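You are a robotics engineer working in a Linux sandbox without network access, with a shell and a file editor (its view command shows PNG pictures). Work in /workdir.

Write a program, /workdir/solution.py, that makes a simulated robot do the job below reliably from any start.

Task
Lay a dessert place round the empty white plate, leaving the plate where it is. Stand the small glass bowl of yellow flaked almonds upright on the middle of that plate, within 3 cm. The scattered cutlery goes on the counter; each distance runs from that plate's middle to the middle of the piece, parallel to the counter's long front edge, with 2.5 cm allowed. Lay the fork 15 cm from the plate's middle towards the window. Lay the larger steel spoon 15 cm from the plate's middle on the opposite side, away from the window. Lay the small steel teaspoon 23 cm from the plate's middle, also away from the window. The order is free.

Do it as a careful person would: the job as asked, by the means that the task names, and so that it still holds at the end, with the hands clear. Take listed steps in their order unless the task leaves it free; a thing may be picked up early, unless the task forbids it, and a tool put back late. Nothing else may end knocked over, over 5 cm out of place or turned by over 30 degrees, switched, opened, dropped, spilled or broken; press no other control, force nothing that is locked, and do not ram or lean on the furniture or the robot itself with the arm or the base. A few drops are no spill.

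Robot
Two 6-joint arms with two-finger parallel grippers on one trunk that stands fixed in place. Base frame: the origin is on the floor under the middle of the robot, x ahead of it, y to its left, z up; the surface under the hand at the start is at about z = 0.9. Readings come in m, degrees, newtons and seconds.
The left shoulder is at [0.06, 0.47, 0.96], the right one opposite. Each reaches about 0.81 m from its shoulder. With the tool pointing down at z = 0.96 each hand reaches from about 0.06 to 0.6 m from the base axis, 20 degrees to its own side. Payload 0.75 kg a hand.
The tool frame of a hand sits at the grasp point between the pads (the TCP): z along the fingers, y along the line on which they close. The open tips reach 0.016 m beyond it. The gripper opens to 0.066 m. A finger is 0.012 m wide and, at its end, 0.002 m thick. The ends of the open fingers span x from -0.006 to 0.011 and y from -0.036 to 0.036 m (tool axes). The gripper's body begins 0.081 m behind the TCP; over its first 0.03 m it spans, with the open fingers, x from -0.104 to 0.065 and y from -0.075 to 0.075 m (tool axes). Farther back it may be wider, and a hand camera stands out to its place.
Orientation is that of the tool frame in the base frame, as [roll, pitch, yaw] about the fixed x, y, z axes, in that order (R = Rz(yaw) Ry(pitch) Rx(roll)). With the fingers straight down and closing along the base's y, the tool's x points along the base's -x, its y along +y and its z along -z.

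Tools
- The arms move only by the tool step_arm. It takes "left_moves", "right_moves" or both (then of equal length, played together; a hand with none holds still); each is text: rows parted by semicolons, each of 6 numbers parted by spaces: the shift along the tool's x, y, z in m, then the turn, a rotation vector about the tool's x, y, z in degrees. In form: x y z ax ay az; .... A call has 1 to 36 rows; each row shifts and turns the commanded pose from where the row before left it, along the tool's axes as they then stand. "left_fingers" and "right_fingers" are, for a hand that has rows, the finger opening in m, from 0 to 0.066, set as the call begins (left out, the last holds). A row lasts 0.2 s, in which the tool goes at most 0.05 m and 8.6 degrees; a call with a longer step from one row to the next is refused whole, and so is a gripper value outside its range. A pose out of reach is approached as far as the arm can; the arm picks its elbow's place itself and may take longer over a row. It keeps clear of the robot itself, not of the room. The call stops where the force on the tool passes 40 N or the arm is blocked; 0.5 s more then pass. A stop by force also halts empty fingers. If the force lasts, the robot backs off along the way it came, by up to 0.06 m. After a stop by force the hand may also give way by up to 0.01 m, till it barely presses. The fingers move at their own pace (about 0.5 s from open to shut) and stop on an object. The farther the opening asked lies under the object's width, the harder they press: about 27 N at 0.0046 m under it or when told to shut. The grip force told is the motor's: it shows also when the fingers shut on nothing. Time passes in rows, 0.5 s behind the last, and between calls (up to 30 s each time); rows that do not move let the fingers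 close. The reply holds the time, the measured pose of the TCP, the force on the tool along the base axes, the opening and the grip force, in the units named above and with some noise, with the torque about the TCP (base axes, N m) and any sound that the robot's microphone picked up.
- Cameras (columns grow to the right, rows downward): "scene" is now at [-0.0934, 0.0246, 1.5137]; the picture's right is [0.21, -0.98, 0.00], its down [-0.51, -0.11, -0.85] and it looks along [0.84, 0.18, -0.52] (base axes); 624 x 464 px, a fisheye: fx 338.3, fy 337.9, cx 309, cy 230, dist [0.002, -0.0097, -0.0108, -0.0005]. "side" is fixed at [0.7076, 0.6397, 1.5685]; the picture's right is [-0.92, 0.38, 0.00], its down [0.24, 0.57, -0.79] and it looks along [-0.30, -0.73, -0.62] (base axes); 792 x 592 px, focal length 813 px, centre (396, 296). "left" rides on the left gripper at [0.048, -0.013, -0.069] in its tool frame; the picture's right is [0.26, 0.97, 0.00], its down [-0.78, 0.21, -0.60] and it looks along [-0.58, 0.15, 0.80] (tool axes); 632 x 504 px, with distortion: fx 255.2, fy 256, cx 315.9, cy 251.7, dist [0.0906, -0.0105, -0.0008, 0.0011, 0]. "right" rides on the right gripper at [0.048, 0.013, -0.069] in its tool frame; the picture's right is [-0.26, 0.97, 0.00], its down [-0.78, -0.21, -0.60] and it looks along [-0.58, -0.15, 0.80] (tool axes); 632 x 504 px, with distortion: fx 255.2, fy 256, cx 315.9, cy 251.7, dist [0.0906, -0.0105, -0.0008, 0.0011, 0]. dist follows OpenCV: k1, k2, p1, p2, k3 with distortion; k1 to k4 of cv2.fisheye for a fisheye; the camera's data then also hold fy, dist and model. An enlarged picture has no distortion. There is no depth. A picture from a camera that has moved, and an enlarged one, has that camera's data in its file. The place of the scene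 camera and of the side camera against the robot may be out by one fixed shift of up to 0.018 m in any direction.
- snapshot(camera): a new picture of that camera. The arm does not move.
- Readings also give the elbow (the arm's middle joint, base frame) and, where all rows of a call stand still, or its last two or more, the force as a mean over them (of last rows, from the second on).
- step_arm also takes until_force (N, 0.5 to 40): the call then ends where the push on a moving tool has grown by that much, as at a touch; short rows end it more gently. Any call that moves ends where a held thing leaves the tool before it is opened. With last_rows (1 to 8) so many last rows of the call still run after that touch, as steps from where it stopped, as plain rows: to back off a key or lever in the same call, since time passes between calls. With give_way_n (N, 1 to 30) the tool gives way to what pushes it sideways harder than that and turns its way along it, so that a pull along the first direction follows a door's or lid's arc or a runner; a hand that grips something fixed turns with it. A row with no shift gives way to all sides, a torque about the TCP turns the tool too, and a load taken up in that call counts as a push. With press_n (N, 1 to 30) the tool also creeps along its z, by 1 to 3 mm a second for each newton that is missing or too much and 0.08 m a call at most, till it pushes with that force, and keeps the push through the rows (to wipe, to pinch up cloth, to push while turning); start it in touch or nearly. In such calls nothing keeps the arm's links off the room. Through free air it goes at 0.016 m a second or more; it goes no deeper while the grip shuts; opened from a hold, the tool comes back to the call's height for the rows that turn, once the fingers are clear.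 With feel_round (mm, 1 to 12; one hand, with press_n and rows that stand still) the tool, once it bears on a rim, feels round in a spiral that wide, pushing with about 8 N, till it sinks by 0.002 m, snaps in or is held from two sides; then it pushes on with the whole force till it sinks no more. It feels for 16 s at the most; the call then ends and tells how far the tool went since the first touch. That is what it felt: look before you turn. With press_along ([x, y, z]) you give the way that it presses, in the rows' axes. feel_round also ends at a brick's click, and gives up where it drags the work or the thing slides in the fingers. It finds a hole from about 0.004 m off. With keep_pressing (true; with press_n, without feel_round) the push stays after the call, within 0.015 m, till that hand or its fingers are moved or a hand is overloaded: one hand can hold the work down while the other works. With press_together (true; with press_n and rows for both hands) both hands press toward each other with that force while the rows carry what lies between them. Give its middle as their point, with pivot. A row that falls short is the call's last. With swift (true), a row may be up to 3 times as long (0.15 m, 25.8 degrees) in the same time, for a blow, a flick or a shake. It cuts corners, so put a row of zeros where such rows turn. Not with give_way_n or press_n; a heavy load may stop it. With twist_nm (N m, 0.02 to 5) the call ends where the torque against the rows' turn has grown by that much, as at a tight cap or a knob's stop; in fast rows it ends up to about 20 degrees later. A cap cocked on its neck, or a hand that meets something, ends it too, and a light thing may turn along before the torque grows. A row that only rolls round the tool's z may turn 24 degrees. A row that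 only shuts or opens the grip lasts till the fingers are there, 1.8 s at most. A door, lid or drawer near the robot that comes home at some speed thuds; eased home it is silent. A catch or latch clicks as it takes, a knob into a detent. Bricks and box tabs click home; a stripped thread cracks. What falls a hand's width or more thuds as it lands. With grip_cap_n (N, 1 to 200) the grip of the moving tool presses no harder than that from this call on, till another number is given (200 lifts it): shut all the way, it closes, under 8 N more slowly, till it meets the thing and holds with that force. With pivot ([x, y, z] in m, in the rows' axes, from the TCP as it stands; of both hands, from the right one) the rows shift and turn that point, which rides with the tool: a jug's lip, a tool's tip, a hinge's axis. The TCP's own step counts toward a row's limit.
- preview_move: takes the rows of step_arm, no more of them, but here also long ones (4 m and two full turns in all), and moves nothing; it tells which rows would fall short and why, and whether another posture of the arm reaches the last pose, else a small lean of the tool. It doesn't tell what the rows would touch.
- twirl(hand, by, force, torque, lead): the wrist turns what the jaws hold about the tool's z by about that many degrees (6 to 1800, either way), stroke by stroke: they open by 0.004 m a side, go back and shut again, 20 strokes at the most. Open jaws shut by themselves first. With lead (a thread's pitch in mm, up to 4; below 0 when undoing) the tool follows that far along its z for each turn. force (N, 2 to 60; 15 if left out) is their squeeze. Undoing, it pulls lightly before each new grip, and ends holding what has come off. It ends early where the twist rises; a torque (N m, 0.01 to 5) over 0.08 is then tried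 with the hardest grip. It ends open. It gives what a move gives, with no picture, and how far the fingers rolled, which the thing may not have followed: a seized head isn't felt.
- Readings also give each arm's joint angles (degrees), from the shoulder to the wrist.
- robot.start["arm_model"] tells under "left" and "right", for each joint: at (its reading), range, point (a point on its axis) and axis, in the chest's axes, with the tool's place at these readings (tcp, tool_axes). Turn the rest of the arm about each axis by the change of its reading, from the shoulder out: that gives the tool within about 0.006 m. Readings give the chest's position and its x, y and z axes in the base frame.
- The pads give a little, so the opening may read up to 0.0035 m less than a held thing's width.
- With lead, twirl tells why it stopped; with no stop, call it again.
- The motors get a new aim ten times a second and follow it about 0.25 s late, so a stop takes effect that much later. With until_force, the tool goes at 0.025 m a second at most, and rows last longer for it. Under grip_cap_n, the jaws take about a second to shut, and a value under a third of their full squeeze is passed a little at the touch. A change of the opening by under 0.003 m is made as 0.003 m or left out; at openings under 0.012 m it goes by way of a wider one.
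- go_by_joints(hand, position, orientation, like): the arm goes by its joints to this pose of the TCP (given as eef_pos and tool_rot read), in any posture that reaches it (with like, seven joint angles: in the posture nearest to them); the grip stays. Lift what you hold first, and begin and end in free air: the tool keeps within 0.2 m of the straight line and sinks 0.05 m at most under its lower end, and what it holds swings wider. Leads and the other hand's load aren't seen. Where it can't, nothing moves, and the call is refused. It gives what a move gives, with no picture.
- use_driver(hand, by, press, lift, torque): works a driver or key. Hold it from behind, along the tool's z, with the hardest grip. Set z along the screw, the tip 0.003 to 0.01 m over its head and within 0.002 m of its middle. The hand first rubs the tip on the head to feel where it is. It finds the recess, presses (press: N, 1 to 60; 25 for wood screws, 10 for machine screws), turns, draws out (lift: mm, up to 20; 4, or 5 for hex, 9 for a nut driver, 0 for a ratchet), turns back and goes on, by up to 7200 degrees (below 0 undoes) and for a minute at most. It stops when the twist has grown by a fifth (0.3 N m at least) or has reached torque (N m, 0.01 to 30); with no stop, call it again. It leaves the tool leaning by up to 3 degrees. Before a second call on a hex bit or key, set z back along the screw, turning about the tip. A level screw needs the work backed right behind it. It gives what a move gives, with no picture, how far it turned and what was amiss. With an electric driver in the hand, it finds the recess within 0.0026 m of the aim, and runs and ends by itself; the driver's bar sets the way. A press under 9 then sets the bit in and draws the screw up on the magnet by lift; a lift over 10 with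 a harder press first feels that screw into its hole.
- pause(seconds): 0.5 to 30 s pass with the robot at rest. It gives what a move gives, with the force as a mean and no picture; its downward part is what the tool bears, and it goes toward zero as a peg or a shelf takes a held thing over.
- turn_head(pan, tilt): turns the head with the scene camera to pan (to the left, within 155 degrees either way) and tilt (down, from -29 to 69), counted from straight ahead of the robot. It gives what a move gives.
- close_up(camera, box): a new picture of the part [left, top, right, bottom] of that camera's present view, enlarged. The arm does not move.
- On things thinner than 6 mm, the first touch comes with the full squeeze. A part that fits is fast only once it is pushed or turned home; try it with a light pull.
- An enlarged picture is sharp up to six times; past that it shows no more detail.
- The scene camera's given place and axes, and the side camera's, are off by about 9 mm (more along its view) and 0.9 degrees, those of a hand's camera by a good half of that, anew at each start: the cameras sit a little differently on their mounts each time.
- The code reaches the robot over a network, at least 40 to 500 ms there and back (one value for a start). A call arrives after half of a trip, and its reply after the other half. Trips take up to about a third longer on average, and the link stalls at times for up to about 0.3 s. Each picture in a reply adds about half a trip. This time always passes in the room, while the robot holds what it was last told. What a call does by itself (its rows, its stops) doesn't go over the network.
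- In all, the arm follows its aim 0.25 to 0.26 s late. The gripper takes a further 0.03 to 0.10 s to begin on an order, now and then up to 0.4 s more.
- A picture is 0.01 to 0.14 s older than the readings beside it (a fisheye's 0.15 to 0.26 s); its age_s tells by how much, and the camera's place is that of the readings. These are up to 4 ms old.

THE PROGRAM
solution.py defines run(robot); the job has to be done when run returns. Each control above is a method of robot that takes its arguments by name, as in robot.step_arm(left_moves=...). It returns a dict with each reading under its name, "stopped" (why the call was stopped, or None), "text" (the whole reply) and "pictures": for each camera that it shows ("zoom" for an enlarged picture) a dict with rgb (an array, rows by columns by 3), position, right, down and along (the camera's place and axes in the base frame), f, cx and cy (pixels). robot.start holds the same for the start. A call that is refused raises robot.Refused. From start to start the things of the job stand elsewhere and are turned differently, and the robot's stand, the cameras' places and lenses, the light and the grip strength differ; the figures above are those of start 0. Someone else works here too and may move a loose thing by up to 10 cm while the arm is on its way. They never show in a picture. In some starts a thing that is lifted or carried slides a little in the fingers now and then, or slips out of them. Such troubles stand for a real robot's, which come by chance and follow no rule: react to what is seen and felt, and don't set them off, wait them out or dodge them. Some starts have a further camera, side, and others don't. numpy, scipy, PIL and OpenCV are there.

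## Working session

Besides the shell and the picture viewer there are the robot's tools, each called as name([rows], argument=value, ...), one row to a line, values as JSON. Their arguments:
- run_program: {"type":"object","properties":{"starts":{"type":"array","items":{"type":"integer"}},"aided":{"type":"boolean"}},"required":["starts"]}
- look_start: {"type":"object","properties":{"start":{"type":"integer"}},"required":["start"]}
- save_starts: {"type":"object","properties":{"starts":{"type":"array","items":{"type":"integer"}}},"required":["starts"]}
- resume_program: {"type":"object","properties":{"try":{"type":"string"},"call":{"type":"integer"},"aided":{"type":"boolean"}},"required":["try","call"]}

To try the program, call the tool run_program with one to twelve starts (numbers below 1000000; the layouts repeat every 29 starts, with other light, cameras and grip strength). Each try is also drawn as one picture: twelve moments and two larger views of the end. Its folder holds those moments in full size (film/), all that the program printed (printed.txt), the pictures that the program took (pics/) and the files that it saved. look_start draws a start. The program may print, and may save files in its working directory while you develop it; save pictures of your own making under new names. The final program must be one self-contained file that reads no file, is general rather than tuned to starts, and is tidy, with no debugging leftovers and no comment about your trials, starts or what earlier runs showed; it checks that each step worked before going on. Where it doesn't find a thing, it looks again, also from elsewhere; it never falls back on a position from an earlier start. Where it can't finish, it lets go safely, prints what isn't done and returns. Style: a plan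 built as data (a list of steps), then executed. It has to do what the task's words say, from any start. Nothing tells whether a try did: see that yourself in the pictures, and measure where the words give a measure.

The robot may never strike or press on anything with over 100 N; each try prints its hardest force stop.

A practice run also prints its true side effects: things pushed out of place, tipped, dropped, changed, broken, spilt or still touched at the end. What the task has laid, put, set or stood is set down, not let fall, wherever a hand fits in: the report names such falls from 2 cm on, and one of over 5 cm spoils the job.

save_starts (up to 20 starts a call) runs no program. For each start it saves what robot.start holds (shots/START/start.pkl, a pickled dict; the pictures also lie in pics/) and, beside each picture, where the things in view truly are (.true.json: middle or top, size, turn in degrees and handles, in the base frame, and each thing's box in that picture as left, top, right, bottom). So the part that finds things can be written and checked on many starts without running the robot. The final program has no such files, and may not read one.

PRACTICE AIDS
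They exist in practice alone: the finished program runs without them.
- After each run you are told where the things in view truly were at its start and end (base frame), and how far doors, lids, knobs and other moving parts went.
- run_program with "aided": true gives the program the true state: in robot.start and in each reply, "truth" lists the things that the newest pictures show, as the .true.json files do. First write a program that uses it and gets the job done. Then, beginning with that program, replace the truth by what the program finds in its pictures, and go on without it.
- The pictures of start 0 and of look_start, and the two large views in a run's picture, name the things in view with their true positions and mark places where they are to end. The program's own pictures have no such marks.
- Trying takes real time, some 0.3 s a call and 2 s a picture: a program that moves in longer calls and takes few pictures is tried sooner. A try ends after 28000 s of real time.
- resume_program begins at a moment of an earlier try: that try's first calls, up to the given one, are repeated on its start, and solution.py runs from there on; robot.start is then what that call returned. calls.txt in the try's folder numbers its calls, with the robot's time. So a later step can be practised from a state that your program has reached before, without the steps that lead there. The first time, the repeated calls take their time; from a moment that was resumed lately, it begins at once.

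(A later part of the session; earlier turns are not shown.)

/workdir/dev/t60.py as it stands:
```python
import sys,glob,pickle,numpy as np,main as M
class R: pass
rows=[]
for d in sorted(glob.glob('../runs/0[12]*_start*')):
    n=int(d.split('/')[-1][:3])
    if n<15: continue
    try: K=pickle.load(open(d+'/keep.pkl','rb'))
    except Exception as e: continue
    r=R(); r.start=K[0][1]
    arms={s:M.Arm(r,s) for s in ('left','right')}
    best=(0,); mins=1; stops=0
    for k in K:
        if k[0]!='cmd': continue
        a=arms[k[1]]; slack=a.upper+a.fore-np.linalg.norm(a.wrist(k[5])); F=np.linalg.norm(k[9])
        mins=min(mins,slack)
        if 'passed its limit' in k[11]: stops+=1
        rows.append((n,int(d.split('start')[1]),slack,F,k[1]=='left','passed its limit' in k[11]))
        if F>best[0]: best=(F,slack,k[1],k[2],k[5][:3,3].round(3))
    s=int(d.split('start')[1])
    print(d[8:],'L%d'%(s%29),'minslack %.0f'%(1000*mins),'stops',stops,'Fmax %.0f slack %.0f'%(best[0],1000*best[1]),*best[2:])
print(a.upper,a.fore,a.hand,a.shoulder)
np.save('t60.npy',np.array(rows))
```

run_program(starts=[90,61,32,71,42,70,89,94,73,3])

```text
start 90: the program ran to its end; ended at 615 s after 387 calls; force stops 0; side effects: none; picture: runs/028_start90/film.png
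truly, at the start (base frame, m): smoked glass bowl middle [0.689, -0.108, 0.926], turned -90.0 degrees; side plate middle [0.548, 0.263, 0.91], turned -90.0 degrees; fork middle [0.354, 0.292, 0.911], turned -75.0 degrees; kitchen counter top [0.685, -0.3, 0.9], turned -90.0 degrees; spoon middle [0.317, 0.036, 0.909], turned 70.0 degrees; teaspoon middle [0.497, -0.237, 0.907], turned -30.0 degrees; whisk middle [0.575, -0.63, 0.927], turned 86.0 degrees; wooden spoon middle [0.517, -0.87, 0.908], turned 92.0 degrees; hob heat dial middle [0.669, -0.88, 0.937], turned to 210.0 degrees (shut 210.0, open 0.0); fluted glass bowl middle [0.7, -0.475, 0.928], turned -83.0 degrees
truly, at the end (base frame, m): smoked glass bowl middle [0.545, 0.263, 0.933], turned -41.0 degrees; side plate middle [0.548, 0.263, 0.91], turned -90.0 degrees; fork middle [0.55, 0.413, 0.911], turned 1.0 degrees; kitchen counter top [0.685, -0.3, 0.9], turned -90.0 degrees; spoon middle [0.548, 0.113, 0.909], turned 0.0 degrees; teaspoon middle [0.551, 0.028, 0.907], turned -1.0 degrees; whisk middle [0.575, -0.63, 0.927], turned 86.0 degrees
truly, parts that move: hob heat dial turns from 210 (shut) to 0 (open) degrees: 210 at the start, 210 to 210 on the way, 210 at the end; baking cupboard door turns from 0 (shut) to 108 (open) degrees: 0 at the start, 0 to 0 on the way, 0 at the end; top counter drawer slides from 0 (shut) to 475 (open) mm: 0 at the start, 0 to 0 on the way, 0 at the end; second counter drawer slides from 0 (shut) to 475 (open) mm: 0 at the start, 0 to 0 on the way, 0 at the end
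fork: left hand, to x 0.551, y 0.420
setback: the fork is not where it was
fork: left hand, to x 0.551, y 0.420
spoon: left hand, to x 0.550, y 0.120
teaspoon: right hand, to x 0.410, y -0.105
teaspoon: left hand, to x 0.550, y 0.040
bowl: right hand, to x 0.375, y 0.140
bowl: left hand, to x 0.550, y 0.270
done: the place is laid

start 61: the program ran to its end; ended at 424 s after 366 calls; force stops 0; side effects: none; picture: runs/028_start61/film.png
truly, at the start (base frame, m): smoked glass bowl middle [0.689, -0.108, 0.926], turned -90.0 degrees; side plate middle [0.548, 0.263, 0.91], turned -90.0 degrees; fork middle [0.354, 0.292, 0.911], turned -75.0 degrees; kitchen counter top [0.685, -0.3, 0.9], turned -90.0 degrees; spoon middle [0.317, 0.036, 0.909], turned 70.0 degrees; teaspoon middle [0.497, -0.237, 0.907], turned -30.0 degrees; whisk middle [0.575, -0.63, 0.927], turned 86.0 degrees; wooden spoon middle [0.517, -0.87, 0.908], turned 92.0 degrees; hob heat dial middle [0.669, -0.88, 0.937], turned to 210.0 degrees (shut 210.0, open 0.0); fluted glass bowl middle [0.7, -0.475, 0.928], turned -83.0 degrees
truly, at the end (base frame, m): smoked glass bowl middle [0.548, 0.258, 0.933], turned -51.0 degrees; side plate middle [0.548, 0.263, 0.91], turned -90.0 degrees; fork middle [0.549, 0.414, 0.911], turned 0.0 degrees; kitchen counter top [0.685, -0.3, 0.9], turned -90.0 degrees; spoon middle [0.551, 0.111, 0.909], turned -1.0 degrees; teaspoon middle [0.551, 0.03, 0.907], turned 1.0 degrees; whisk middle [0.575, -0.63, 0.927], turned 86.0 degrees
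truly, parts that move: hob heat dial turns from 210 (shut) to 0 (open) degrees: 210 at the start, 210 to 210 on the way, 210 at the end; baking cupboard door turns from 0 (shut) to 108 (open) degrees: 0 at the start, 0 to 0 on the way, 0 at the end; top counter drawer slides from 0 (shut) to 475 (open) mm: 0 at the start, 0 to 0 on the way, 0 at the end; second counter drawer slides from 0 (shut) to 475 (open) mm: 0 at the start, 0 to 0 on the way, 0 at the end
fork: left hand, to x 0.549, y 0.414
spoon: left hand, to x 0.548, y 0.114
teaspoon: right hand, to x 0.410, y -0.105
teaspoon: left hand, to x 0.548, y 0.034
bowl: right hand, to x 0.375, y 0.140
bowl: left hand, to x 0.548, y 0.264
done: the place is laid

start 32: the program ran to its end; ended at 471 s after 402 calls; force stops 0; side effects: none; picture: runs/028_start32/film.png
truly, at the start (base frame, m): smoked glass bowl middle [0.689, -0.109, 0.926], turned -90.0 degrees; side plate middle [0.548, 0.263, 0.91], turned -90.0 degrees; fork middle [0.354, 0.292, 0.911], turned -75.0 degrees; kitchen counter top [0.685, -0.3, 0.9], turned -90.0 degrees; spoon middle [0.317, 0.036, 0.909], turned 70.0 degrees; teaspoon middle [0.497, -0.237, 0.907], turned -30.0 degrees; whisk middle [0.575, -0.63, 0.927], turned 86.0 degrees; wooden spoon middle [0.517, -0.87, 0.908], turned 92.0 degrees; hob heat dial middle [0.668, -0.88, 0.937], turned to 210.0 degrees (shut 210.0, open 0.0); fluted glass bowl middle [0.7, -0.475, 0.928], turned -83.0 degrees
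truly, at the end (base frame, m): smoked glass bowl middle [0.549, 0.259, 0.933], turned -41.0 degrees; side plate middle [0.548, 0.263, 0.91], turned -90.0 degrees; fork middle [0.548, 0.414, 0.911], turned 0.0 degrees; kitchen counter top [0.685, -0.3, 0.9], turned -90.0 degrees; spoon middle [0.546, 0.112, 0.909], turned -2.0 degrees; teaspoon middle [0.553, 0.031, 0.907], turned 2.0 degrees; whisk middle [0.575, -0.63, 0.927], turned 86.0 degrees
truly, parts that move: hob heat dial turns from 210 (shut) to 0 (open) degrees: 210 at the start, 210 to 210 on the way, 210 at the end; baking cupboard door turns from 0 (shut) to 108 (open) degrees: 0 at the start, 0 to 0 on the way, 0 at the end; top counter drawer slides from 0 (shut) to 475 (open) mm: 0 at the start, 0 to 0 on the way, 0 at the end; second counter drawer slides from 0 (shut) to 475 (open) mm: 0 at the start, 0 to 0 on the way, 0 at the end
fork: left hand, to x 0.553, y 0.413
spoon: left hand, to x 0.550, y 0.113
teaspoon: right hand, to x 0.410, y -0.105
teaspoon: left hand, to x 0.549, y 0.033
setback: the left arm stopped: stopped in row 3 (left hand): the held thing left the tool; the commanded pose is now the measured one
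teaspoon: left hand, to x 0.549, y 0.033
bowl: right hand, to x 0.375, y 0.070
bowl: left hand, to x 0.551, y 0.263
done: the place is laid

start 71: the program ran to its end; ended at 435 s after 318 calls; force stops 0; side effects: none; picture: runs/028_start71/film.png
truly, at the start (base frame, m): smoked glass bowl middle [0.689, -0.258, 0.926], turned -90.0 degrees; side plate middle [0.505, 0.091, 0.91], turned -90.0 degrees; fork middle [0.304, 0.145, 0.911], turned -75.0 degrees; kitchen counter top [0.685, -0.45, 0.9], turned -90.0 degrees; spoon middle [0.362, -0.154, 0.909], turned 70.0 degrees; teaspoon middle [0.454, -0.436, 0.907], turned -30.0 degrees; whisk middle [0.575, -0.78, 0.927], turned 86.0 degrees; wooden spoon middle [0.517, -1.02, 0.908], turned 92.0 degrees
truly, at the end (base frame, m): smoked glass bowl middle [0.509, 0.091, 0.933], turned -30.0 degrees; side plate middle [0.505, 0.091, 0.91], turned -90.0 degrees; fork middle [0.506, 0.242, 0.911], turned 1.0 degrees; kitchen counter top [0.685, -0.45, 0.9], turned -90.0 degrees; spoon middle [0.511, -0.056, 0.909], turned 0.0 degrees; teaspoon middle [0.508, -0.138, 0.907], turned -1.0 degrees; top counter drawer middle [0.482, -0.45, 0.771], slid to 0.0 (shut 0.0, open 0.475); fluted glass bowl middle [0.659, -0.493, 0.928], turned -90.0 degrees
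truly, parts that move: top counter drawer slides from 0 (shut) to 475 (open) mm: 0 at the start, 0 to 0 on the way, 0 at the end; baking cupboard door turns from 0 (shut) to 108 (open) degrees: 0 at the start, 0 to 0 on the way, 0 at the end; second counter drawer slides from 0 (shut) to 475 (open) mm: 0 at the start, 0 to 0 on the way, 0 at the end
fork: left hand, to x 0.507, y 0.242
bowl: right hand, to x 0.340, y 0.175
bowl: left hand, to x 0.506, y 0.092
teaspoon: right hand, to x 0.505, y -0.138
spoon: right hand, to x 0.506, y -0.058
done: the place is laid

start 42: the program ran to its end; ended at 475 s after 347 calls; force stops 0; side effects: none; picture: runs/028_start42/film.png
truly, at the start (base frame, m): smoked glass bowl middle [0.689, -0.259, 0.926], turned -90.0 degrees; side plate middle [0.505, 0.091, 0.91], turned -90.0 degrees; fork middle [0.304, 0.145, 0.911], turned -75.0 degrees; kitchen counter top [0.685, -0.45, 0.9], turned -90.0 degrees; spoon middle [0.362, -0.154, 0.909], turned 70.0 degrees; teaspoon middle [0.454, -0.436, 0.907], turned -30.0 degrees
truly, at the end (base frame, m): smoked glass bowl middle [0.505, 0.091, 0.933], turned -77.0 degrees; side plate middle [0.505, 0.091, 0.91], turned -90.0 degrees; fork middle [0.504, 0.241, 0.911], turned 0.0 degrees; kitchen counter top [0.685, -0.45, 0.9], turned -90.0 degrees; spoon middle [0.505, -0.057, 0.909], turned -1.0 degrees; teaspoon middle [0.506, -0.138, 0.907], turned -1.0 degrees; top counter drawer middle [0.482, -0.45, 0.771], slid to 0.0 (shut 0.0, open 0.475); fluted glass bowl middle [0.658, -0.494, 0.928], turned -90.0 degrees
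truly, parts that move: top counter drawer slides from 0 (shut) to 475 (open) mm: 0 at the start, 0 to 0 on the way, 0 at the end; baking cupboard door turns from 0 (shut) to 108 (open) degrees: 0 at the start, 0 to 0 on the way, 0 at the end; second counter drawer slides from 0 (shut) to 475 (open) mm: 0 at the start, 0 to 0 on the way, 0 at the end
fork: left hand, to x 0.503, y 0.242
spoon: right hand, to x 0.505, y -0.058
bowl: right hand, to x 0.340, y -0.000
bowl: left hand, to x 0.504, y 0.092
teaspoon: right hand, to x 0.506, y -0.138
setback: the right arm stopped: stopped in row 1 (right hand): the held thing left the tool; the commanded pose is now the measured one
teaspoon: right hand, to x 0.507, y -0.138
done: the place is laid

start 70: the program ran to its end; ended at 577 s after 465 calls; force stops 0; side effects: none; picture: runs/028_start70/film.png
truly, at the start (base frame, m): smoked glass bowl middle [0.689, -0.159, 0.926], turned -90.0 degrees; side plate middle [0.533, 0.248, 0.91], turned -90.0 degrees; fork middle [0.335, 0.228, 0.911], turned -75.0 degrees; kitchen counter top [0.685, -0.35, 0.9], turned -90.0 degrees; spoon middle [0.279, 0.013, 0.909], turned 70.0 degrees; teaspoon middle [0.468, -0.301, 0.907], turned -30.0 degrees; whisk middle [0.575, -0.68, 0.927], turned 86.0 degrees; wooden spoon middle [0.517, -0.92, 0.908], turned 92.0 degrees; fluted glass bowl middle [0.7, -0.525, 0.928], turned -83.0 degrees; hob heat dial middle [0.668, -0.93, 0.937], turned to 210.0 degrees (shut 210.0, open 0.0); fluted glass bowl middle [0.659, -0.394, 0.928], turned -90.0 degrees
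truly, at the end (base frame, m): smoked glass bowl middle [0.533, 0.247, 0.933], turned -19.0 degrees; side plate middle [0.533, 0.249, 0.91], turned -90.0 degrees; fork middle [0.534, 0.399, 0.911], turned 0.0 degrees; kitchen counter top [0.685, -0.35, 0.9], turned -90.0 degrees; spoon middle [0.534, 0.101, 0.909], turned 0.0 degrees; teaspoon middle [0.534, 0.02, 0.907], turned -1.0 degrees
truly, parts that move: hob heat dial turns from 210 (shut) to 0 (open) degrees: 210 at the start, 210 to 210 on the way, 210 at the end; top counter drawer slides from 0 (shut) to 475 (open) mm: 0 at the start, 0 to 0 on the way, 0 at the end; baking cupboard door turns from 0 (shut) to 108 (open) degrees: 0 at the start, 0 to 0 on the way, 0 at the end; second counter drawer slides from 0 (shut) to 475 (open) mm: 0 at the start, 0 to 0 on the way, 0 at the end
bowl: right hand, to x 0.410, y -0.035
bowl: left hand, to x 0.534, y 0.251
setback: the left arm stopped: stopped in row 2 (left hand): the held thing left the tool; the commanded pose is now the measured one
bowl: left hand, to x 0.534, y 0.251
fork: left hand, to x 0.534, y 0.401
setback: the fork is not where it was
fork: left hand, to x 0.534, y 0.402
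spoon: left hand, to x 0.534, y 0.102
setback: the left arm stopped: stopped in row 2 (left hand): the held thing left the tool; the commanded pose is now the measured one
spoon: left hand, to x 0.534, y 0.102
teaspoon: right hand, to x 0.410, y -0.105
teaspoon: left hand, to x 0.534, y 0.022
done: the place is laid

start 89: the program ran to its end; ended at 472 s after 385 calls; force stops 0; side effects: none; picture: runs/028_start89/film.png
truly, at the start (base frame, m): smoked glass bowl middle [0.739, -0.259, 0.926], turned -90.0 degrees; side plate middle [0.593, 0.067, 0.91], turned -90.0 degrees; fork middle [0.372, 0.167, 0.911], turned -75.0 degrees; kitchen counter top [0.735, -0.45, 0.9], turned -90.0 degrees; spoon middle [0.358, -0.195, 0.909], turned 70.0 degrees; teaspoon middle [0.512, -0.312, 0.907], turned -30.0 degrees; whisk middle [0.625, -0.78, 0.927], turned 86.0 degrees; wooden spoon middle [0.567, -1.02, 0.908], turned 92.0 degrees
truly, at the end (base frame, m): smoked glass bowl middle [0.604, 0.061, 0.933], turned 10.0 degrees; side plate middle [0.593, 0.067, 0.91], turned -90.0 degrees; fork middle [0.594, 0.218, 0.911], turned 1.0 degrees; kitchen counter top [0.735, -0.45, 0.9], turned -90.0 degrees; spoon middle [0.596, -0.083, 0.909], turned -3.0 degrees; teaspoon middle [0.597, -0.163, 0.907], turned -1.0 degrees
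truly, parts that move: top counter drawer slides from 0 (shut) to 475 (open) mm: 0 at the start, 0 to 0 on the way, 0 at the end; baking cupboard door turns from 0 (shut) to 108 (open) degrees: 0 at the start, 0 to 0 on the way, 0 at the end; second counter drawer slides from 0 (shut) to 475 (open) mm: 0 at the start, 0 to 0 on the way, 0 at the end
bowl: right hand, to x 0.340, y -0.000
bowl: left hand, to x 0.592, y 0.064
setback: the left arm stopped: stopped in row 1 (left hand): the held thing left the tool; the commanded pose is now the measured one
bowl: left hand, to x 0.592, y 0.064
fork: left hand, to x 0.593, y 0.214
spoon: right hand, to x 0.591, y -0.086
setback: the right arm stopped: stopped in row 2 (right hand): the held thing left the tool; the commanded pose is now the measured one
spoon: right hand, to x 0.591, y -0.086
teaspoon: right hand, to x 0.591, y -0.166
done: the place is laid

start 94: the program ran to its end; ended at 344 s after 290 calls; force stops 0; side effects: none; picture: runs/028_start94/film.png
truly, at the start (base frame, m): smoked glass bowl middle [0.689, -0.308, 0.926], turned -90.0 degrees; side plate middle [0.542, 0.036, 0.91], turned -90.0 degrees; fork middle [0.275, -0.057, 0.911], turned -75.0 degrees; kitchen counter top [0.685, -0.5, 0.9], turned -90.0 degrees; spoon middle [0.414, -0.182, 0.909], turned 70.0 degrees; teaspoon middle [0.441, -0.359, 0.907], turned -30.0 degrees; whisk middle [0.575, -0.83, 0.927], turned 86.0 degrees; wooden spoon middle [0.517, -1.07, 0.908], turned 92.0 degrees
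truly, at the end (base frame, m): smoked glass bowl middle [0.553, 0.048, 0.933], turned -11.0 degrees; side plate middle [0.542, 0.036, 0.91], turned -90.0 degrees; fork middle [0.543, 0.186, 0.911], turned 0.0 degrees; kitchen counter top [0.685, -0.5, 0.9], turned -90.0 degrees; spoon middle [0.546, -0.111, 0.909], turned 1.0 degrees; teaspoon middle [0.543, -0.193, 0.907], turned 2.0 degrees; window handle middle [0.524, 0.679, 1.447], turned to 0.0 degrees (shut 0.0, open 90.0); banana middle [0.65, 0.52, 0.919], turned 0.0 degrees
truly, parts that move: window handle turns from 0 (shut) to 90 (open) degrees: 0 at the start, 0 to 0 on the way, 0 at the end; top counter drawer slides from 0 (shut) to 475 (open) mm: 0 at the start, 0 to 0 on the way, 0 at the end; baking cupboard door turns from 0 (shut) to 108 (open) degrees: 0 at the start, 0 to 0 on the way, 0 at the end
bowl: right hand, to x 0.546, y 0.038
fork: left hand, to x 0.546, y 0.188
spoon: right hand, to x 0.547, y -0.112
teaspoon: right hand, to x 0.547, y -0.192
setback: the right arm stopped: stopped in row 2 (right hand): the held thing left the tool; the commanded pose is now the measured one
teaspoon: right hand, to x 0.547, y -0.192
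done: the place is laid

start 73: the program ran to its end; ended at 379 s after 335 calls; force stops 0; side effects: none; picture: runs/028_start73/film.png
truly, at the start (base frame, m): smoked glass bowl middle [0.689, -0.208, 0.926], turned -90.0 degrees; side plate middle [0.549, 0.121, 0.91], turned -90.0 degrees; fork middle [0.352, 0.199, 0.911], turned -75.0 degrees; kitchen counter top [0.685, -0.4, 0.9], turned -90.0 degrees; spoon middle [0.331, -0.082, 0.909], turned 70.0 degrees; teaspoon middle [0.41, -0.334, 0.907], turned -30.0 degrees; whisk middle [0.575, -0.73, 0.927], turned 86.0 degrees; wooden spoon middle [0.517, -0.97, 0.908], turned 92.0 degrees; fluted glass bowl middle [0.7, -0.575, 0.928], turned -83.0 degrees
truly, at the end (base frame, m): smoked glass bowl middle [0.564, 0.116, 0.933], turned -49.0 degrees; side plate middle [0.549, 0.121, 0.91], turned -90.0 degrees; fork middle [0.547, 0.272, 0.911], turned 1.0 degrees; kitchen counter top [0.685, -0.4, 0.9], turned -90.0 degrees; spoon middle [0.55, -0.023, 0.909], turned 2.0 degrees; teaspoon middle [0.553, -0.107, 0.907], turned -1.0 degrees; fluted glass bowl middle [0.659, -0.443, 0.928], turned -90.0 degrees; top counter drawer middle [0.482, -0.4, 0.771], slid to 0.0 (shut 0.0, open 0.475)
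truly, parts that move: top counter drawer slides from 0 (shut) to 475 (open) mm: 0 at the start, 0 to 0 on the way, 0 at the end; baking cupboard door turns from 0 (shut) to 108 (open) degrees: 0 at the start, 0 to 0 on the way, 0 at the end; second counter drawer slides from 0 (shut) to 475 (open) mm: 0 at the start, 0 to 0 on the way, 0 at the end
bowl: right hand, to x 0.410, y -0.140
bowl: left hand, to x 0.553, y 0.123
fork: left hand, to x 0.554, y 0.273
spoon: right hand, to x 0.553, y -0.027
teaspoon: right hand, to x 0.552, y -0.107
done: the place is laid

start 3: the program ran to its end; ended at 519 s after 386 calls; force stops 0; side effects: none; picture: runs/028_start3/film.png
truly, at the start (base frame, m): smoked glass bowl middle [0.689, -0.108, 0.926], turned -90.0 degrees; side plate middle [0.548, 0.263, 0.91], turned -90.0 degrees; fork middle [0.354, 0.292, 0.911], turned -75.0 degrees; kitchen counter top [0.685, -0.3, 0.9], turned -90.0 degrees; spoon middle [0.317, 0.036, 0.909], turned 70.0 degrees; teaspoon middle [0.497, -0.237, 0.907], turned -30.0 degrees; whisk middle [0.575, -0.63, 0.927], turned 86.0 degrees; wooden spoon middle [0.517, -0.87, 0.908], turned 92.0 degrees; hob heat dial middle [0.669, -0.88, 0.937], turned to 210.0 degrees (shut 210.0, open 0.0); fluted glass bowl middle [0.7, -0.475, 0.928], turned -83.0 degrees
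truly, at the end (base frame, m): smoked glass bowl middle [0.548, 0.259, 0.933], turned -49.0 degrees; side plate middle [0.548, 0.263, 0.91], turned -90.0 degrees; fork middle [0.55, 0.414, 0.911], turned 0.0 degrees; kitchen counter top [0.685, -0.3, 0.9], turned -90.0 degrees; spoon middle [0.547, 0.114, 0.909], turned 0.0 degrees; teaspoon middle [0.55, 0.034, 0.907], turned 1.0 degrees; whisk middle [0.575, -0.63, 0.927], turned 86.0 degrees
truly, parts that move: hob heat dial turns from 210 (shut) to 0 (open) degrees: 210 at the start, 210 to 210 on the way, 210 at the end; baking cupboard door turns from 0 (shut) to 108 (open) degrees: 0 at the start, 0 to 0 on the way, 0 at the end; top counter drawer slides from 0 (shut) to 475 (open) mm: 0 at the start, 0 to 0 on the way, 0 at the end; second counter drawer slides from 0 (shut) to 475 (open) mm: 0 at the start, 0 to 0 on the way, 0 at the end
fork: left hand, to x 0.547, y 0.415
setback: the fork is not where it was
fork: left hand, to x 0.547, y 0.415
spoon: left hand, to x 0.547, y 0.115
teaspoon: right hand, to x 0.410, y -0.105
teaspoon: left hand, to x 0.547, y 0.035
bowl: right hand, to x 0.375, y 0.070
bowl: left hand, to x 0.547, y 0.265
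done: the place is laid
```

```bash
cd /workdir/dev; python t60.py | grep ^028; for s in 94 73 89; do echo == $s; awk '/PRINT bowl/{buf=""} {buf=buf"\n"$0} /PRINT (fork|spoon|teaspoon|done)/{if(!p&&buf~/PLATESHIFT/){print buf; p=1}}' ../runs/028_start$s/log.txt | grep -v "carry<" | sed 's/<transfer<execute//; s/rotlag \[[^]]*\]//' | grep -A40 "settle<take" | cut -c1-170 | head -36; done
```

```text
028_start3 L3 minslack 7 stops 0 Fmax 36 slack 21 left follow<go<close_in<take [0.309 0.008 0.959]
028_start32 L3 minslack 8 stops 0 Fmax 35 slack 39 right follow<carry<transfer<execute [ 0.645 -0.087  0.984]
028_start42 L13 minslack 7 stops 0 Fmax 31 slack 43 right nudge<rise<transfer<execute [ 0.638 -0.255  0.951]
028_start61 L3 minslack 6 stops 0 Fmax 35 slack 23 left follow<go<close_in<take [0.304 0.006 0.96 ]
028_start70 L12 minslack 7 stops 0 Fmax 37 slack 33 right follow<carry<transfer<execute [ 0.642 -0.131  0.981]
028_start71 L13 minslack 39 stops 0 Fmax 28 slack 60 right follow<carry<transfer<execute [ 0.658 -0.213  0.979]
028_start73 L15 minslack 36 stops 0 Fmax 34 slack 44 left follow<carry<transfer<execute [ 0.374 -0.12   0.991]
028_start89 L2 minslack 41 stops 0 Fmax 33 slack 48 right follow<carry<transfer<execute [ 0.698 -0.244  0.991]
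028_start90 L3 minslack 8 stops 0 Fmax 35 slack 42 right follow<carry<transfer<execute [ 0.636 -0.08   0.983]
028_start94 L7 minslack 18 stops 0 Fmax 33 slack 29 right follow<carry<transfer<execute [0.5   0.035 0.978]
== 94
t37 r n2 follow<go<settle<take aim [ 677.8 -262.4  951.8] lag [-3.5 -1.8 -7.9]  true [ 671.3 -260.3  948.5] rot [-15.9 -39.6  36.4] w40.0 g0 F[-22.9  -9.7  -1. ] 
t40 r n6 grip<take aim [ 677.8 -262.4  951.8] lag [-1.6 -0.7 -9.7]  true [ 673.2 -259.2  946.7] rot [-15.7 -39.8  36.4] w4.2 g11 F[-15.5  -8.3  -0.5] 
   TAKEN bowl error [-0.5  1.   2.2] dz -1.8 rot [-0.2 -0.4  0.1] w4.2
t41 r n3 nudge<rise aim [ 677.8 -262.4  983.8] lag [ -0.9  -1.4 -41.3]  true [ 673.9 -259.9  947.1] rot [-15.9 -39.9  36.2] w4.2 g10 F[10.9  3.6 -6.1] 
t43 r n3 nudge<rise aim [ 677.8 -262.4 1015.4] lag [ -0.3  -1.7 -43. ]  true [ 674.5 -260.2  977. ] rot [-15.9 -42.2  35.6] w4.2 g11 F[  1.4   0.  -10.6] 
   PLATESHIFT [-0.7 -0.7  0. ]
   LOOK #7 put<lay_place n31 shift [-3.5  1.  13.2] turn [ 5.  -0.1 -0.9] true [493.8  39.4 990.9]  0.2s
t61 r n1 nudge<sink_to_touch<put<transfer aim [497.   43.8 993.9] lag [  0.9  -4.3 -17.8]  true [494.4  40.5 989.3] rot [  7.1 -46.6  91.4] w3.9 g13 F[-15.  -18.   -2.9] 
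t62 r n1 nudge<sink_to_touch<put<transfer aim [496.6  44.3 990.9] lag [  1.2  -3.5 -15.4]  true [494.3  41.8 988.7] rot [  7.  -46.9  91.5] w3.9 g14 F[-6.7 -9.5  0.3] 
t63 r n1 nudge<sink_to_touch<put<transfer aim [496.3  44.2 987.9] lag [  2.1  -2.6 -12. ]  true [494.9  42.6 989.1] rot [  6.9 -47.4  91.4] w3.9 g13 F[5.4 4.6 6.3] 
t64 r n1 nudge<sink_to_touch<put<transfer aim [495.6  43.6 984.9] lag [  1.8  -2.4 -15. ]  true [493.9  42.2 983.1] rot [  6.9 -47.2  91.4] w3.9 g13 F[6.9 6.8 6.2] 
t64 r n1 nudge<sink_to_touch<put<transfer aim [495.5  43.3 981.9] lag [  1.9  -2.  -14. ]  true [493.9  42.3 981.1] rot [  6.9 -47.2  91.4] w3.9 g13 F[6.3 6.2 5.8] 
t65 r n1 nudge<sink_to_touch<put<transfer aim [495.4  42.9 978.9] lag [  1.7  -2.  -15.6]  true [493.6  41.9 976.5] rot [  6.9 -47.1  91.4] w3.9 g14 F[6.5 7.5 5.2] 
t66 r n1 nudge<sink_to_touch<put<transfer aim [495.4  42.7 975.9] lag [  1.1  -2.3 -16.2]  true [493.   41.4 972.9] rot [  6.9 -47.   91.4] w3.9 g14 F[6.9 8.9 5.2] 
t67 r n1 nudge<sink_to_touch<put<transfer aim [495.7  42.8 972.9] lag [  1.1  -1.6 -13.2]  true [493.3  42.2 972.9] rot [  6.9 -47.2  91.4] w3.9 g13 F[4.4 5.7 6. ] 
t68 r n1 nudge<sink_to_touch<put<transfer aim [495.9  42.5 969.9] lag [  0.7  -2.1 -15. ]  true [493.1  41.4 968.1] rot [  6.9 -47.1  91.3] w3.9 g14 F[6.6 7.  5.8] 
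t69 r n1 nudge<sink_to_touch<put<transfer aim [496.1  42.5 966.9] lag [  0.8  -1.7 -12.4]  true [493.4  41.8 967.7] rot [  6.9 -47.3  91.3] w3.9 g13 F[4.6 5.5 5.8] 
t70 r n1 nudge<sink_to_touch<put<transfer aim [496.2  42.4 963.9] lag [  0.1  -2.3 -13.1]  true [492.8  41.1 964. ] rot [  7.  -47.4  91.4] w3.9 g13 F[5.9 6.  6.1] 
t70 r n1 nudge<sink_to_touch<put<transfer aim [496.6  42.6 960.9] lag [  0.2  -1.8 -12. ]  true [493.3  41.8 962.1] rot [  7.  -47.4  91.4] w3.9 g13 F[0.4 0.7 4.5] 
t71 r n1 nudge<sink_to_touch<put<transfer aim [496.8  42.5 957.9] lag [ -0.   -1.4 -10.7]  true [493.3  42.1 960.4] rot [  6.9 -47.5  91.5] w3.9 g14 F[3.9 4.9 6.1] 
t72 r n1 nudge<sink_to_touch<put<transfer aim [497.   42.2 954.9] lag [  0.1  -0.9 -11.5]  true [493.6  42.3 956.6] rot [  6.9 -47.5  91.5] w3.9 g14 F[3.  5.1 5.6] 
t73 r n1 nudge<sink_to_touch<put<transfer aim [497.   41.8 951.9] lag [ -0.3  -1.2 -12.1]  true [493.2  41.6 953. ] rot [  7.  -47.5  91.6] w3.9 g14 F[3.6 4.9 5.9] 
t74 r n1 nudge<sink_to_touch<put<transfer aim [497.2  41.8 948.9] lag [ -0.3  -1.  -10.5]  true [493.4  41.8 951.6] rot [  7.  -47.7  91.6] w3.9 g14 F[4.5 6.7 6.7] 
t75 r n1 nudge<sink_to_touch<put<transfer aim [497.3  41.7 945.9] lag [-0.  -0.8 -8.2]  true [493.8  41.9 950.9] rot [  6.8 -48.1  91.5] w3.8 g14 F[6.5 8.2 9. ] 
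t75 r n1 nudge<sink_to_touch<put<transfer aim [497.3  41.7 942.9] lag [ 0.3 -0.3 -6. ]  true [494.1  42.4 950.1] rot [  6.9 -48.5  91.6] w3.8 g13 F[7.3 9.3 8.9] 
t76 r n1 nudge<sink_to_touch<put<transfer aim [497.3  41.7 939.9] lag [ 0.6  0.  -3.2]  true [494.4  42.7 949.9] rot [  7.  -48.6  91.6] w3.8 g14 F[ 5.2  6.5 10.1] 
t77 r n1 nudge<sink_to_touch<put<transfer aim [497.3  41.7 936.9] lag [-0.1  0.5 -2.9]  true [493.7  43.2 947.2] rot [  6.9 -48.7  91.6] w4.1 g14 F[-1.7  0.6  8.2] 
t78 r n3 release<let_go aim [497.3  41.7 936.9] lag [ 0.7 -1.  -7.2]  true [494.5  41.7 942.9] rot [  6.9 -48.3  91.9] w40.2 g0 F[0.  1.8 5.7] 
t80 r n4 nudge<rise<let_go<transfer aim [497.3  41.7 981.9] lag [  0.8  -1.7 -44.5]  true [494.6  41.  950.6] rot [  6.9 -48.9  91.5] w40.0 g0 F[ 6.2  8.1 -7. ] 
t82 r n4 nudge<rise<let_go<transfer aim [ 497.3   41.7 1019.2] lag [  0.9  -1.  -47.2]  true [494.7  41.7 985.2] rot [  6.7 -52.   90.9] w40.0 g0 F[ -1.6  -1.7 -10. ] 
t83 r n6 nudge<rise<park<photograph aim [ 497.3   41.7 1087.2] lag [  3.8   3.  -47.8]  true [ 501.1   44.7 1039.4] rot [  3.8 -54.7  92.5] w40.0 g0 F[ -0.8  -1.3 -10.5] 
t88 r n21 follow<go<park<photograph aim [ 276.2 -473.  1207.8] lag [ 3.8  3.4 -8.2]  true [ 280.  -469.6 1199.6] rot [-2.2 -2.6 24.6] w65.9 g0 F[ 1.4  1.6 -9.8] 
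t101 r n2 follow<go<park<find_places aim [ 276.2 -473.4 1168.2] lag [ 3.2  1.7 -2. ]  true [ 279.4 -471.7 1166.2] rot [-0.6 -0.4 24.4] w65.9 g0 F[11.   1.2 12.3] 
SURVEY {'plate': [546.0, 38.0, 900.0, 0], 'bowl': [554.0, 50.0, 907.0, 0], 'fork': [277.0, -58.0, 900.0, -75], 'spoon': [417.0, -179.0, 900.0, 71], 'teaspoon': [445.0, -3
PRINT fork: left hand, to x 0.546, y 0.188
== 73
t107 l n2 follow<go<settle<take aim [ 371.9 -122.2  952.1] lag [-0.7  3.1  2.1]  true [ 368.8 -121.9  947.7] rot [ -14.7  -42.7 -102. ] w40.0 g0 F[-13.8  23.   -2.2] 
t111 l n6 grip<take aim [ 371.9 -122.2  952.1] lag [-0.5  1.4  1.4]  true [ 369.  -123.6  947. ] rot [ -14.9  -42.6 -102.1] w3.4 g14 F[-5.2  9.2  0.3] 
   TAKEN bowl error [ 0.2 -1.4  1.2] dz -1.5 rot [ 0.4 -0.1  0.2] w3.4
t112 l n3 nudge<rise aim [ 371.9 -122.2  984.1] lag [ -0.6   0.6 -29.8]  true [ 368.9 -124.4  947.8] rot [ -15.1  -42.9 -101.8] w3.4 g13 F[ 6.1 -8.2 -7.1] 
t114 l n3 nudge<rise aim [ 371.9 -122.2 1015.3] lag [ -0.4   0.8 -32.7]  true [ 369.1 -124.2  976.1] rot [ -15.4  -45.6 -101.4] w3.4 g14 F[ -0.6   1.2 -10.2] 
   PLATESHIFT [-0.8 -0.7  0. ]
   LOOK #12 put<lay_place n58 shift [-0.5 -4.5  0.1] turn [ 0.9 -1.5  0.3] true [516.8  86.  988.7]  0.2s
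t126 l n1 nudge<sink_to_touch<put<transfer aim [ 516.2   93.  1004.9] lag [  0.4  -1.1 -18.9]  true [516.1  87.4 986.1] rot [  4.3 -41.5 -54.2] w3.4 g14 F[ 16.6 -17.4   0
t127 l n1 nudge<sink_to_touch<put<transfer aim [ 515.3   92.8 1001.9] lag [  1.1  -0.7 -17.8]  true [515.9  87.6 984.2] rot [  4.3 -41.6 -54.1] w3.4 g13 F[ 18.3 -16.6   0
t127 l n1 nudge<sink_to_touch<put<transfer aim [514.6  92.5 998.9] lag [  1.4  -0.5 -15.7]  true [515.5  87.5 983.3] rot [  4.3 -41.7 -54. ] w3.4 g13 F[ 17.8 -17.1   0.8]
t128 l n1 nudge<sink_to_touch<put<transfer aim [514.1  92.2 995.9] lag [  1.1  -0.2 -15. ]  true [514.7  87.5 981. ] rot [  4.4 -41.8 -54.1] w3.4 g14 F[ 15.9 -15.8   1.3]
t129 l n1 nudge<sink_to_touch<put<transfer aim [513.9  91.9 992.9] lag [  0.7  -0.4 -14. ]  true [514.1  87.  979. ] rot [  4.3 -41.9 -54. ] w3.4 g14 F[ 15.8 -14.2   0.5]
t130 l n1 nudge<sink_to_touch<put<transfer aim [514.1  91.9 989.9] lag [  0.8  -0.9 -10.9]  true [514.4  86.5 979.1] rot [  4.2 -42.2 -54. ] w3.4 g14 F[ 11.8 -11.4   1.3]
t130 l n1 nudge<sink_to_touch<put<transfer aim [514.1  92.1 986.9] lag [ 0.5 -0.9 -9.4]  true [514.1  86.7 977.6] rot [  4.2 -42.3 -54. ] w3.4 g14 F[ 13.9 -12.4   1.5] 
t131 l n1 nudge<sink_to_touch<put<transfer aim [514.3  92.2 983.9] lag [ 0.7 -1.5 -6.5]  true [514.5  86.2 977.5] rot [  4.1 -42.6 -53.9] w3.4 g14 F[ 11.3 -10.9   1.8] 
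t132 l n1 nudge<sink_to_touch<put<transfer aim [514.3  92.6 980.9] lag [ 0.  -1.3 -6.2]  true [513.8  86.8 974.8] rot [  4.1 -42.6 -53.9] w3.4 g14 F[ 10.6 -10.5   2.7] 
t133 l n1 nudge<sink_to_touch<put<transfer aim [514.6  92.7 977.9] lag [-0.3 -1.7 -4.5]  true [513.8  86.5 973.5] rot [  4.  -42.8 -54. ] w3.4 g14 F[ 10.1 -10.    1.5] 
t134 l n1 nudge<sink_to_touch<put<transfer aim [514.9  92.9 974.9] lag [-1.1 -1.4 -3.6]  true [513.3  87.  971.4] rot [  4.  -42.9 -54. ] w3.4 g14 F[ 7.2 -8.2  2.3] 
t134 l n1 nudge<sink_to_touch<put<transfer aim [515.5  92.9 971.9] lag [-0.9 -1.8 -1. ]  true [514.1  86.6 971. ] rot [  3.8 -43.2 -53.9] w3.4 g13 F[ 7.5 -8.   3.2] 
t135 l n1 nudge<sink_to_touch<put<transfer aim [515.6  93.  968.9] lag [-0.4 -1.3  0.7]  true [514.7  87.2 969.7] rot [  3.7 -43.5 -53.7] w3.4 g14 F[ 6.1 -6.8  4.3] 
t136 l n1 nudge<sink_to_touch<put<transfer aim [515.5  92.9 965.9] lag [-0.2 -0.8  2.3]  true [514.8  87.6 968.3] rot [  3.8 -43.6 -53.5] w3.4 g14 F[ 5.7 -5.9  4.2] 
t137 l n1 nudge<sink_to_touch<put<transfer aim [515.3  92.6 962.9] lag [ 0.2 -0.7  4.3]  true [515.   87.4 967.3] rot [  3.8 -43.8 -53.4] w3.4 g13 F[ 4.6 -3.8  5.4] 
t138 l n1 nudge<sink_to_touch<put<transfer aim [515.1  92.4 959.9] lag [0.1 0.2 5.3]  true [514.7  88.1 965.3] rot [  3.7 -43.9 -53.4] w3.4 g13 F[ 4.7 -3.2  5.4] 
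t139 l n1 nudge<sink_to_touch<put<transfer aim [514.9  91.8 956.9] lag [0.5 0.  6.2]  true [514.9  87.3 963.2] rot [  3.7 -43.9 -53.4] w3.4 g13 F[ 3.5 -2.6  5.9] 
t139 l n1 nudge<sink_to_touch<put<transfer aim [514.7  91.6 953.9] lag [ 0.3 -0.1  5.8]  true [514.5  87.  959.8] rot [  3.7 -43.9 -53.4] w3.4 g14 F[ 1.2 -2.7  4.5] 
t140 l n1 nudge<sink_to_touch<put<transfer aim [514.7  91.6 950.9] lag [-0.1  0.5  6.2]  true [514.1  87.6 957.2] rot [  3.7 -43.9 -53.4] w3.4 g14 F[ 3.7 -3.1  5.4] 
t141 l n1 nudge<sink_to_touch<put<transfer aim [514.8  91.2 947.9] lag [0.1 0.4 6.8]  true [514.4  87.1 954.8] rot [  3.8 -44.  -53.4] w3.4 g14 F[ 4.1 -2.6  5.5] 
t142 l n1 nudge<sink_to_touch<put<transfer aim [514.9  91.2 944.9] lag [ 0.9 -0.3  7.6]  true [515.3  86.4 952.6] rot [  3.8 -44.1 -53.5] w3.4 g13 F[ 2.6 -1.3  5.8] 
t142 l n1 nudge<sink_to_touch<put<transfer aim [514.4  91.4 941.9] lag [ 1.2 -1.1  9.7]  true [515.1  85.8 951.7] rot [  3.8 -44.4 -53.7] w3.4 g14 F[ 3.8 -4.6  8.6] 
t143 l n1 nudge<sink_to_touch<put<transfer aim [514.4  91.4 938.9] lag [ 0.7 -1.8 12.2]  true [514.6  85.1 951.2] rot [  3.9 -44.7 -53.8] w3.4 g14 F[ 5.  -4.5  9.3] 
t144 l n1 nudge<sink_to_touch<put<transfer aim [514.4  91.4 935.9] lag [ 0.9 -2.2 15. ]  true [514.8  84.7 951. ] rot [  3.8 -44.9 -53.9] w3.4 g14 F[ 2.8 -4.4  9.9] 
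t145 l n1 nudge<sink_to_touch<put<transfer aim [514.4  91.4 932.9] lag [ 1.7 -2.9 17.4]  true [515.6  84.  950.4] rot [  3.8 -45.4 -53.9] w3.6 g14 F[ 2.6 -3.7 11.7] 
t146 l n1 nudge<sink_to_touch<put<transfer aim [514.4  91.4 937.9] lag [ 1.3 -3.2 11.9]  true [515.2  83.7 949.9] rot [  3.9 -45.3 -54.5] w3.6 g14 F[-0.2  0.6  4.2] 
t148 l n3 release<let_go aim [514.4  91.4 937.9] lag [ 1.3 -2.2 11.6]  true [515.2  84.7 949.6] rot [  4.  -45.  -54.4] w39.6 g0 F[-4.8  6.3 -1.6] 
t149 l n4 nudge<rise<let_go<transfer aim [514.4  91.4 982.9] lag [ -2.7   1.  -20.6]  true [511.2  87.9 962.4] rot [  4.5 -41.7 -54.4] w39.6 g0 F[-3.2  1.9 -9.5] 
t150 l n3 nudge<rise<let_go<transfer aim [ 514.4   91.4 1015.1] lag [ -1.8   0.7 -20.3]  true [512.1  87.6 994.9] rot [  4.4 -41.8 -54.3] w39.6 g0 F[ -2.9   2.3 -10.1] 
== 89
t159 l n2 follow<go<settle<take aim [387.4  33.  945.6] lag [0.6 0.6 6.7]  true [385.4  30.2 945.8] rot [-29.2 -12.9 -44.4] w40.0 g0 F[-5.7  5.9  3.1] 
t163 l n6 grip<take aim [387.4  33.  945.6] lag [ 1.  -0.6  3.5]  true [385.8  29.  942.6] rot [-29.2 -13.  -44.5] w3.2 g14 F[ 3.2 -1.   3.2] 
   TAKEN bowl error [1.8 1.7 5. ] dz -5.5 rot [-0.2  0.2  0.2] w3.2
t164 l n3 nudge<rise aim [387.4  33.  977.6] lag [ -0.5   1.1 -18.4]  true [384.3  30.7 952.7] rot [-28.1 -11.1 -44. ] w3.2 g14 F[ -2.4   2.9 -11. ] 
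t165 l n2 nudge<rise aim [387.4  33.  999.5] lag [ -0.    0.3 -23.2]  true [384.8  29.9 969.8] rot [-27.9 -10.5 -43.8] w3.2 g14 F[ -0.3   0.2 -11.2] 
t166 l n1 nudge<rise aim [ 387.4   33.  1004.3] lag [  0.4  -0.1 -23.9]  true [385.2  29.5 973.9] rot [-27.9 -10.5 -43.9] w3.2 g14 F[ -0.4  -1.6 -11.7] 
   PLATESHIFT [-0.7  0.3  0. ]
   LOOK #16 put<lay_place FAILED shift [-2.6 -3.4 -6.5] turn [ 3.3 -1.3 -3.3] true [587.1 114.4 980.2]  0.7s
t179 l n1 nudge<sink_to_touch<put<transfer aim [592.  119.5 983.4] lag [-0.5 -2.3  3.9]  true [588.9 113.8 980.8] rot [-19.1 -26.   13.8] w3.0 g13 F[ 5.8 -5.6  5.9] 
t180 l n1 nudge<sink_to_touch<put<transfer aim [590.7 119.9 980.4] lag [ 0.  -2.   1.2]  true [588.1 114.5 975.1] rot [-18.9 -25.9  13.9] w3.0 g13 F[ 8.2 -5.3  5.3] 
t181 l n1 nudge<sink_to_touch<put<transfer aim [589.7 120.  977.4] lag [ 0.5 -1.8 -1. ]  true [587.6 114.8 969.9] rot [-18.8 -25.8  14. ] w3.0 g13 F[ 9.7 -6.9  5.6] 
t182 l n1 nudge<sink_to_touch<put<transfer aim [588.9 119.9 974.4] lag [ 0.4 -0.8 -4.6]  true [586.7 115.7 963.3] rot [-18.5 -25.5  14. ] w3.0 g13 F[13.2 -7.5  3.4] 
t183 l n1 nudge<sink_to_touch<put<transfer aim [588.7 119.4 971.4] lag [ 0.8 -0.6 -4. ]  true [586.9 115.4 960.9] rot [-18.6 -25.7  14. ] w3.0 g13 F[11.5 -7.1  4.9] 
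t184 l n1 nudge<sink_to_touch<put<transfer aim [588.3 119.  968.4] lag [ 1.2 -0.3 -2.9]  true [586.9 115.3 959. ] rot [-18.6 -25.7  14.1] w3.0 g13 F[11.4 -8.5  4. ] 
t184 l n1 nudge<sink_to_touch<put<transfer aim [587.9 118.7 965.4] lag [ 1.3  0.1 -2. ]  true [586.6 115.4 956.9] rot [-18.6 -25.7  14.1] w3.0 g13 F[11.5 -5.6  4.2] 
t185 l n1 nudge<sink_to_touch<put<transfer aim [587.7 118.3 962.4] lag [ 0.7  0.2 -3.4]  true [585.8 115.1 952.5] rot [-18.6 -25.7  14.1] w3.0 g13 F[11.1 -6.7  4.2] 
t186 l n1 nudge<sink_to_touch<put<transfer aim [587.8 118.  959.4] lag [ 1.1  0.4 -1.3]  true [586.3 115.  951.6] rot [-18.7 -25.8  14.1] w3.0 g13 F[ 9.6 -5.9  4.7] 
t187 l n1 nudge<sink_to_touch<put<transfer aim [587.7 117.9 956.4] lag [1.4 0.1 0.3]  true [586.5 114.6 950.2] rot [-18.8 -25.9  14.1] w3.0 g14 F[ 9.7 -5.1  4.9] 
t188 l n1 nudge<sink_to_touch<put<transfer aim [587.5 117.9 953.4] lag [ 0.6 -0.1 -0.2]  true [585.5 114.4 946.7] rot [-18.7 -25.8  14.2] w3.0 g13 F[ 8.6 -4.1  4.3] 
t189 l n1 nudge<sink_to_touch<put<transfer aim [587.9 118.  950.4] lag [ 0.8 -0.4  1.9]  true [586.1 114.2 945.8] rot [-18.9 -26.   14.2] w3.0 g14 F[ 9.6 -5.1  5.2] 
t189 l n1 nudge<sink_to_touch<put<transfer aim [587.9 118.2 947.4] lag [ 1.5 -1.   4.8]  true [586.8 113.8 945.7] rot [-19.1 -26.2  14.2] w3.0 g13 F[10.8 -6.8  9.1] 
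t190 l n1 nudge<sink_to_touch<put<transfer aim [587.9 118.2 944.4] lag [ 2.3 -1.6  6.8]  true [587.6 113.2 944.7] rot [-19.3 -26.5  14.2] w3.0 g14 F[13.7 -9.4 10.7] 
t192 l n3 release<let_go aim [587.9 118.2 944.4] lag [ 0.5 -0.4  2.7]  true [585.8 114.4 940.6] rot [-19.1 -26.   14.2] w40.0 g0 F[ 3.5 -1.9  3.4] 
t193 l n4 nudge<rise<let_go<transfer aim [587.9 118.2 989.4] lag [  0.3   0.2 -23.6]  true [585.6 115.  959.3] rot [-20.1 -27.2  14.2] w40.0 g0 F[10.8 -7.3 -5.3] 
t194 l n3 nudge<rise<let_go<transfer aim [ 587.9  118.2 1015.7] lag [  0.6  -0.3 -26.2]  true [585.9 114.5 983. ] rot [-21.7 -28.6  14.3] w40.0 g0 F[ 3.5 -3.1 -6.2] 
t196 l n5 nudge<rise<park<photograph aim [ 587.9  118.2 1066.2] lag [  2.2  -0.2 -26.7]  true [ 590.1  118.  1039.5] rot [-26.9 -31.2  18.4] w40.0 g0 F[-0.5  0.5 -9.8] 
t200 l n17 follow<go<park<photograph aim [ 277.8  440.2 1186.7] lag [ 3.2  1.6 -5.3]  true [ 281.   441.8 1181.4] rot [ -3.8  -0.8 -35.4] w66.0 g0 F[ 7.3 -2.2  2.6] 
t213 l n2 follow<go<park<find_places aim [ 276.8  438.4 1165.3] lag [ 1.9  1.6 -2.5]  true [ 278.7  440.  1162.8] rot [  0.   -0.2 -35.2] w66.0 g0 F[11.7 -1.2 12.5] 
SURVEY {'plate': [592.0, 64.0, 900.0, 0], 'bowl': [600.0, 59.0, 907.0, 0], 'fork': [371.0, 163.0, 900.0, -75], 'spoon': [356.0, -194.0, 900.0, 70], 'teaspoon': [509.0, -3
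PRINT fork: left hand, to x 0.593, y 0.214
```

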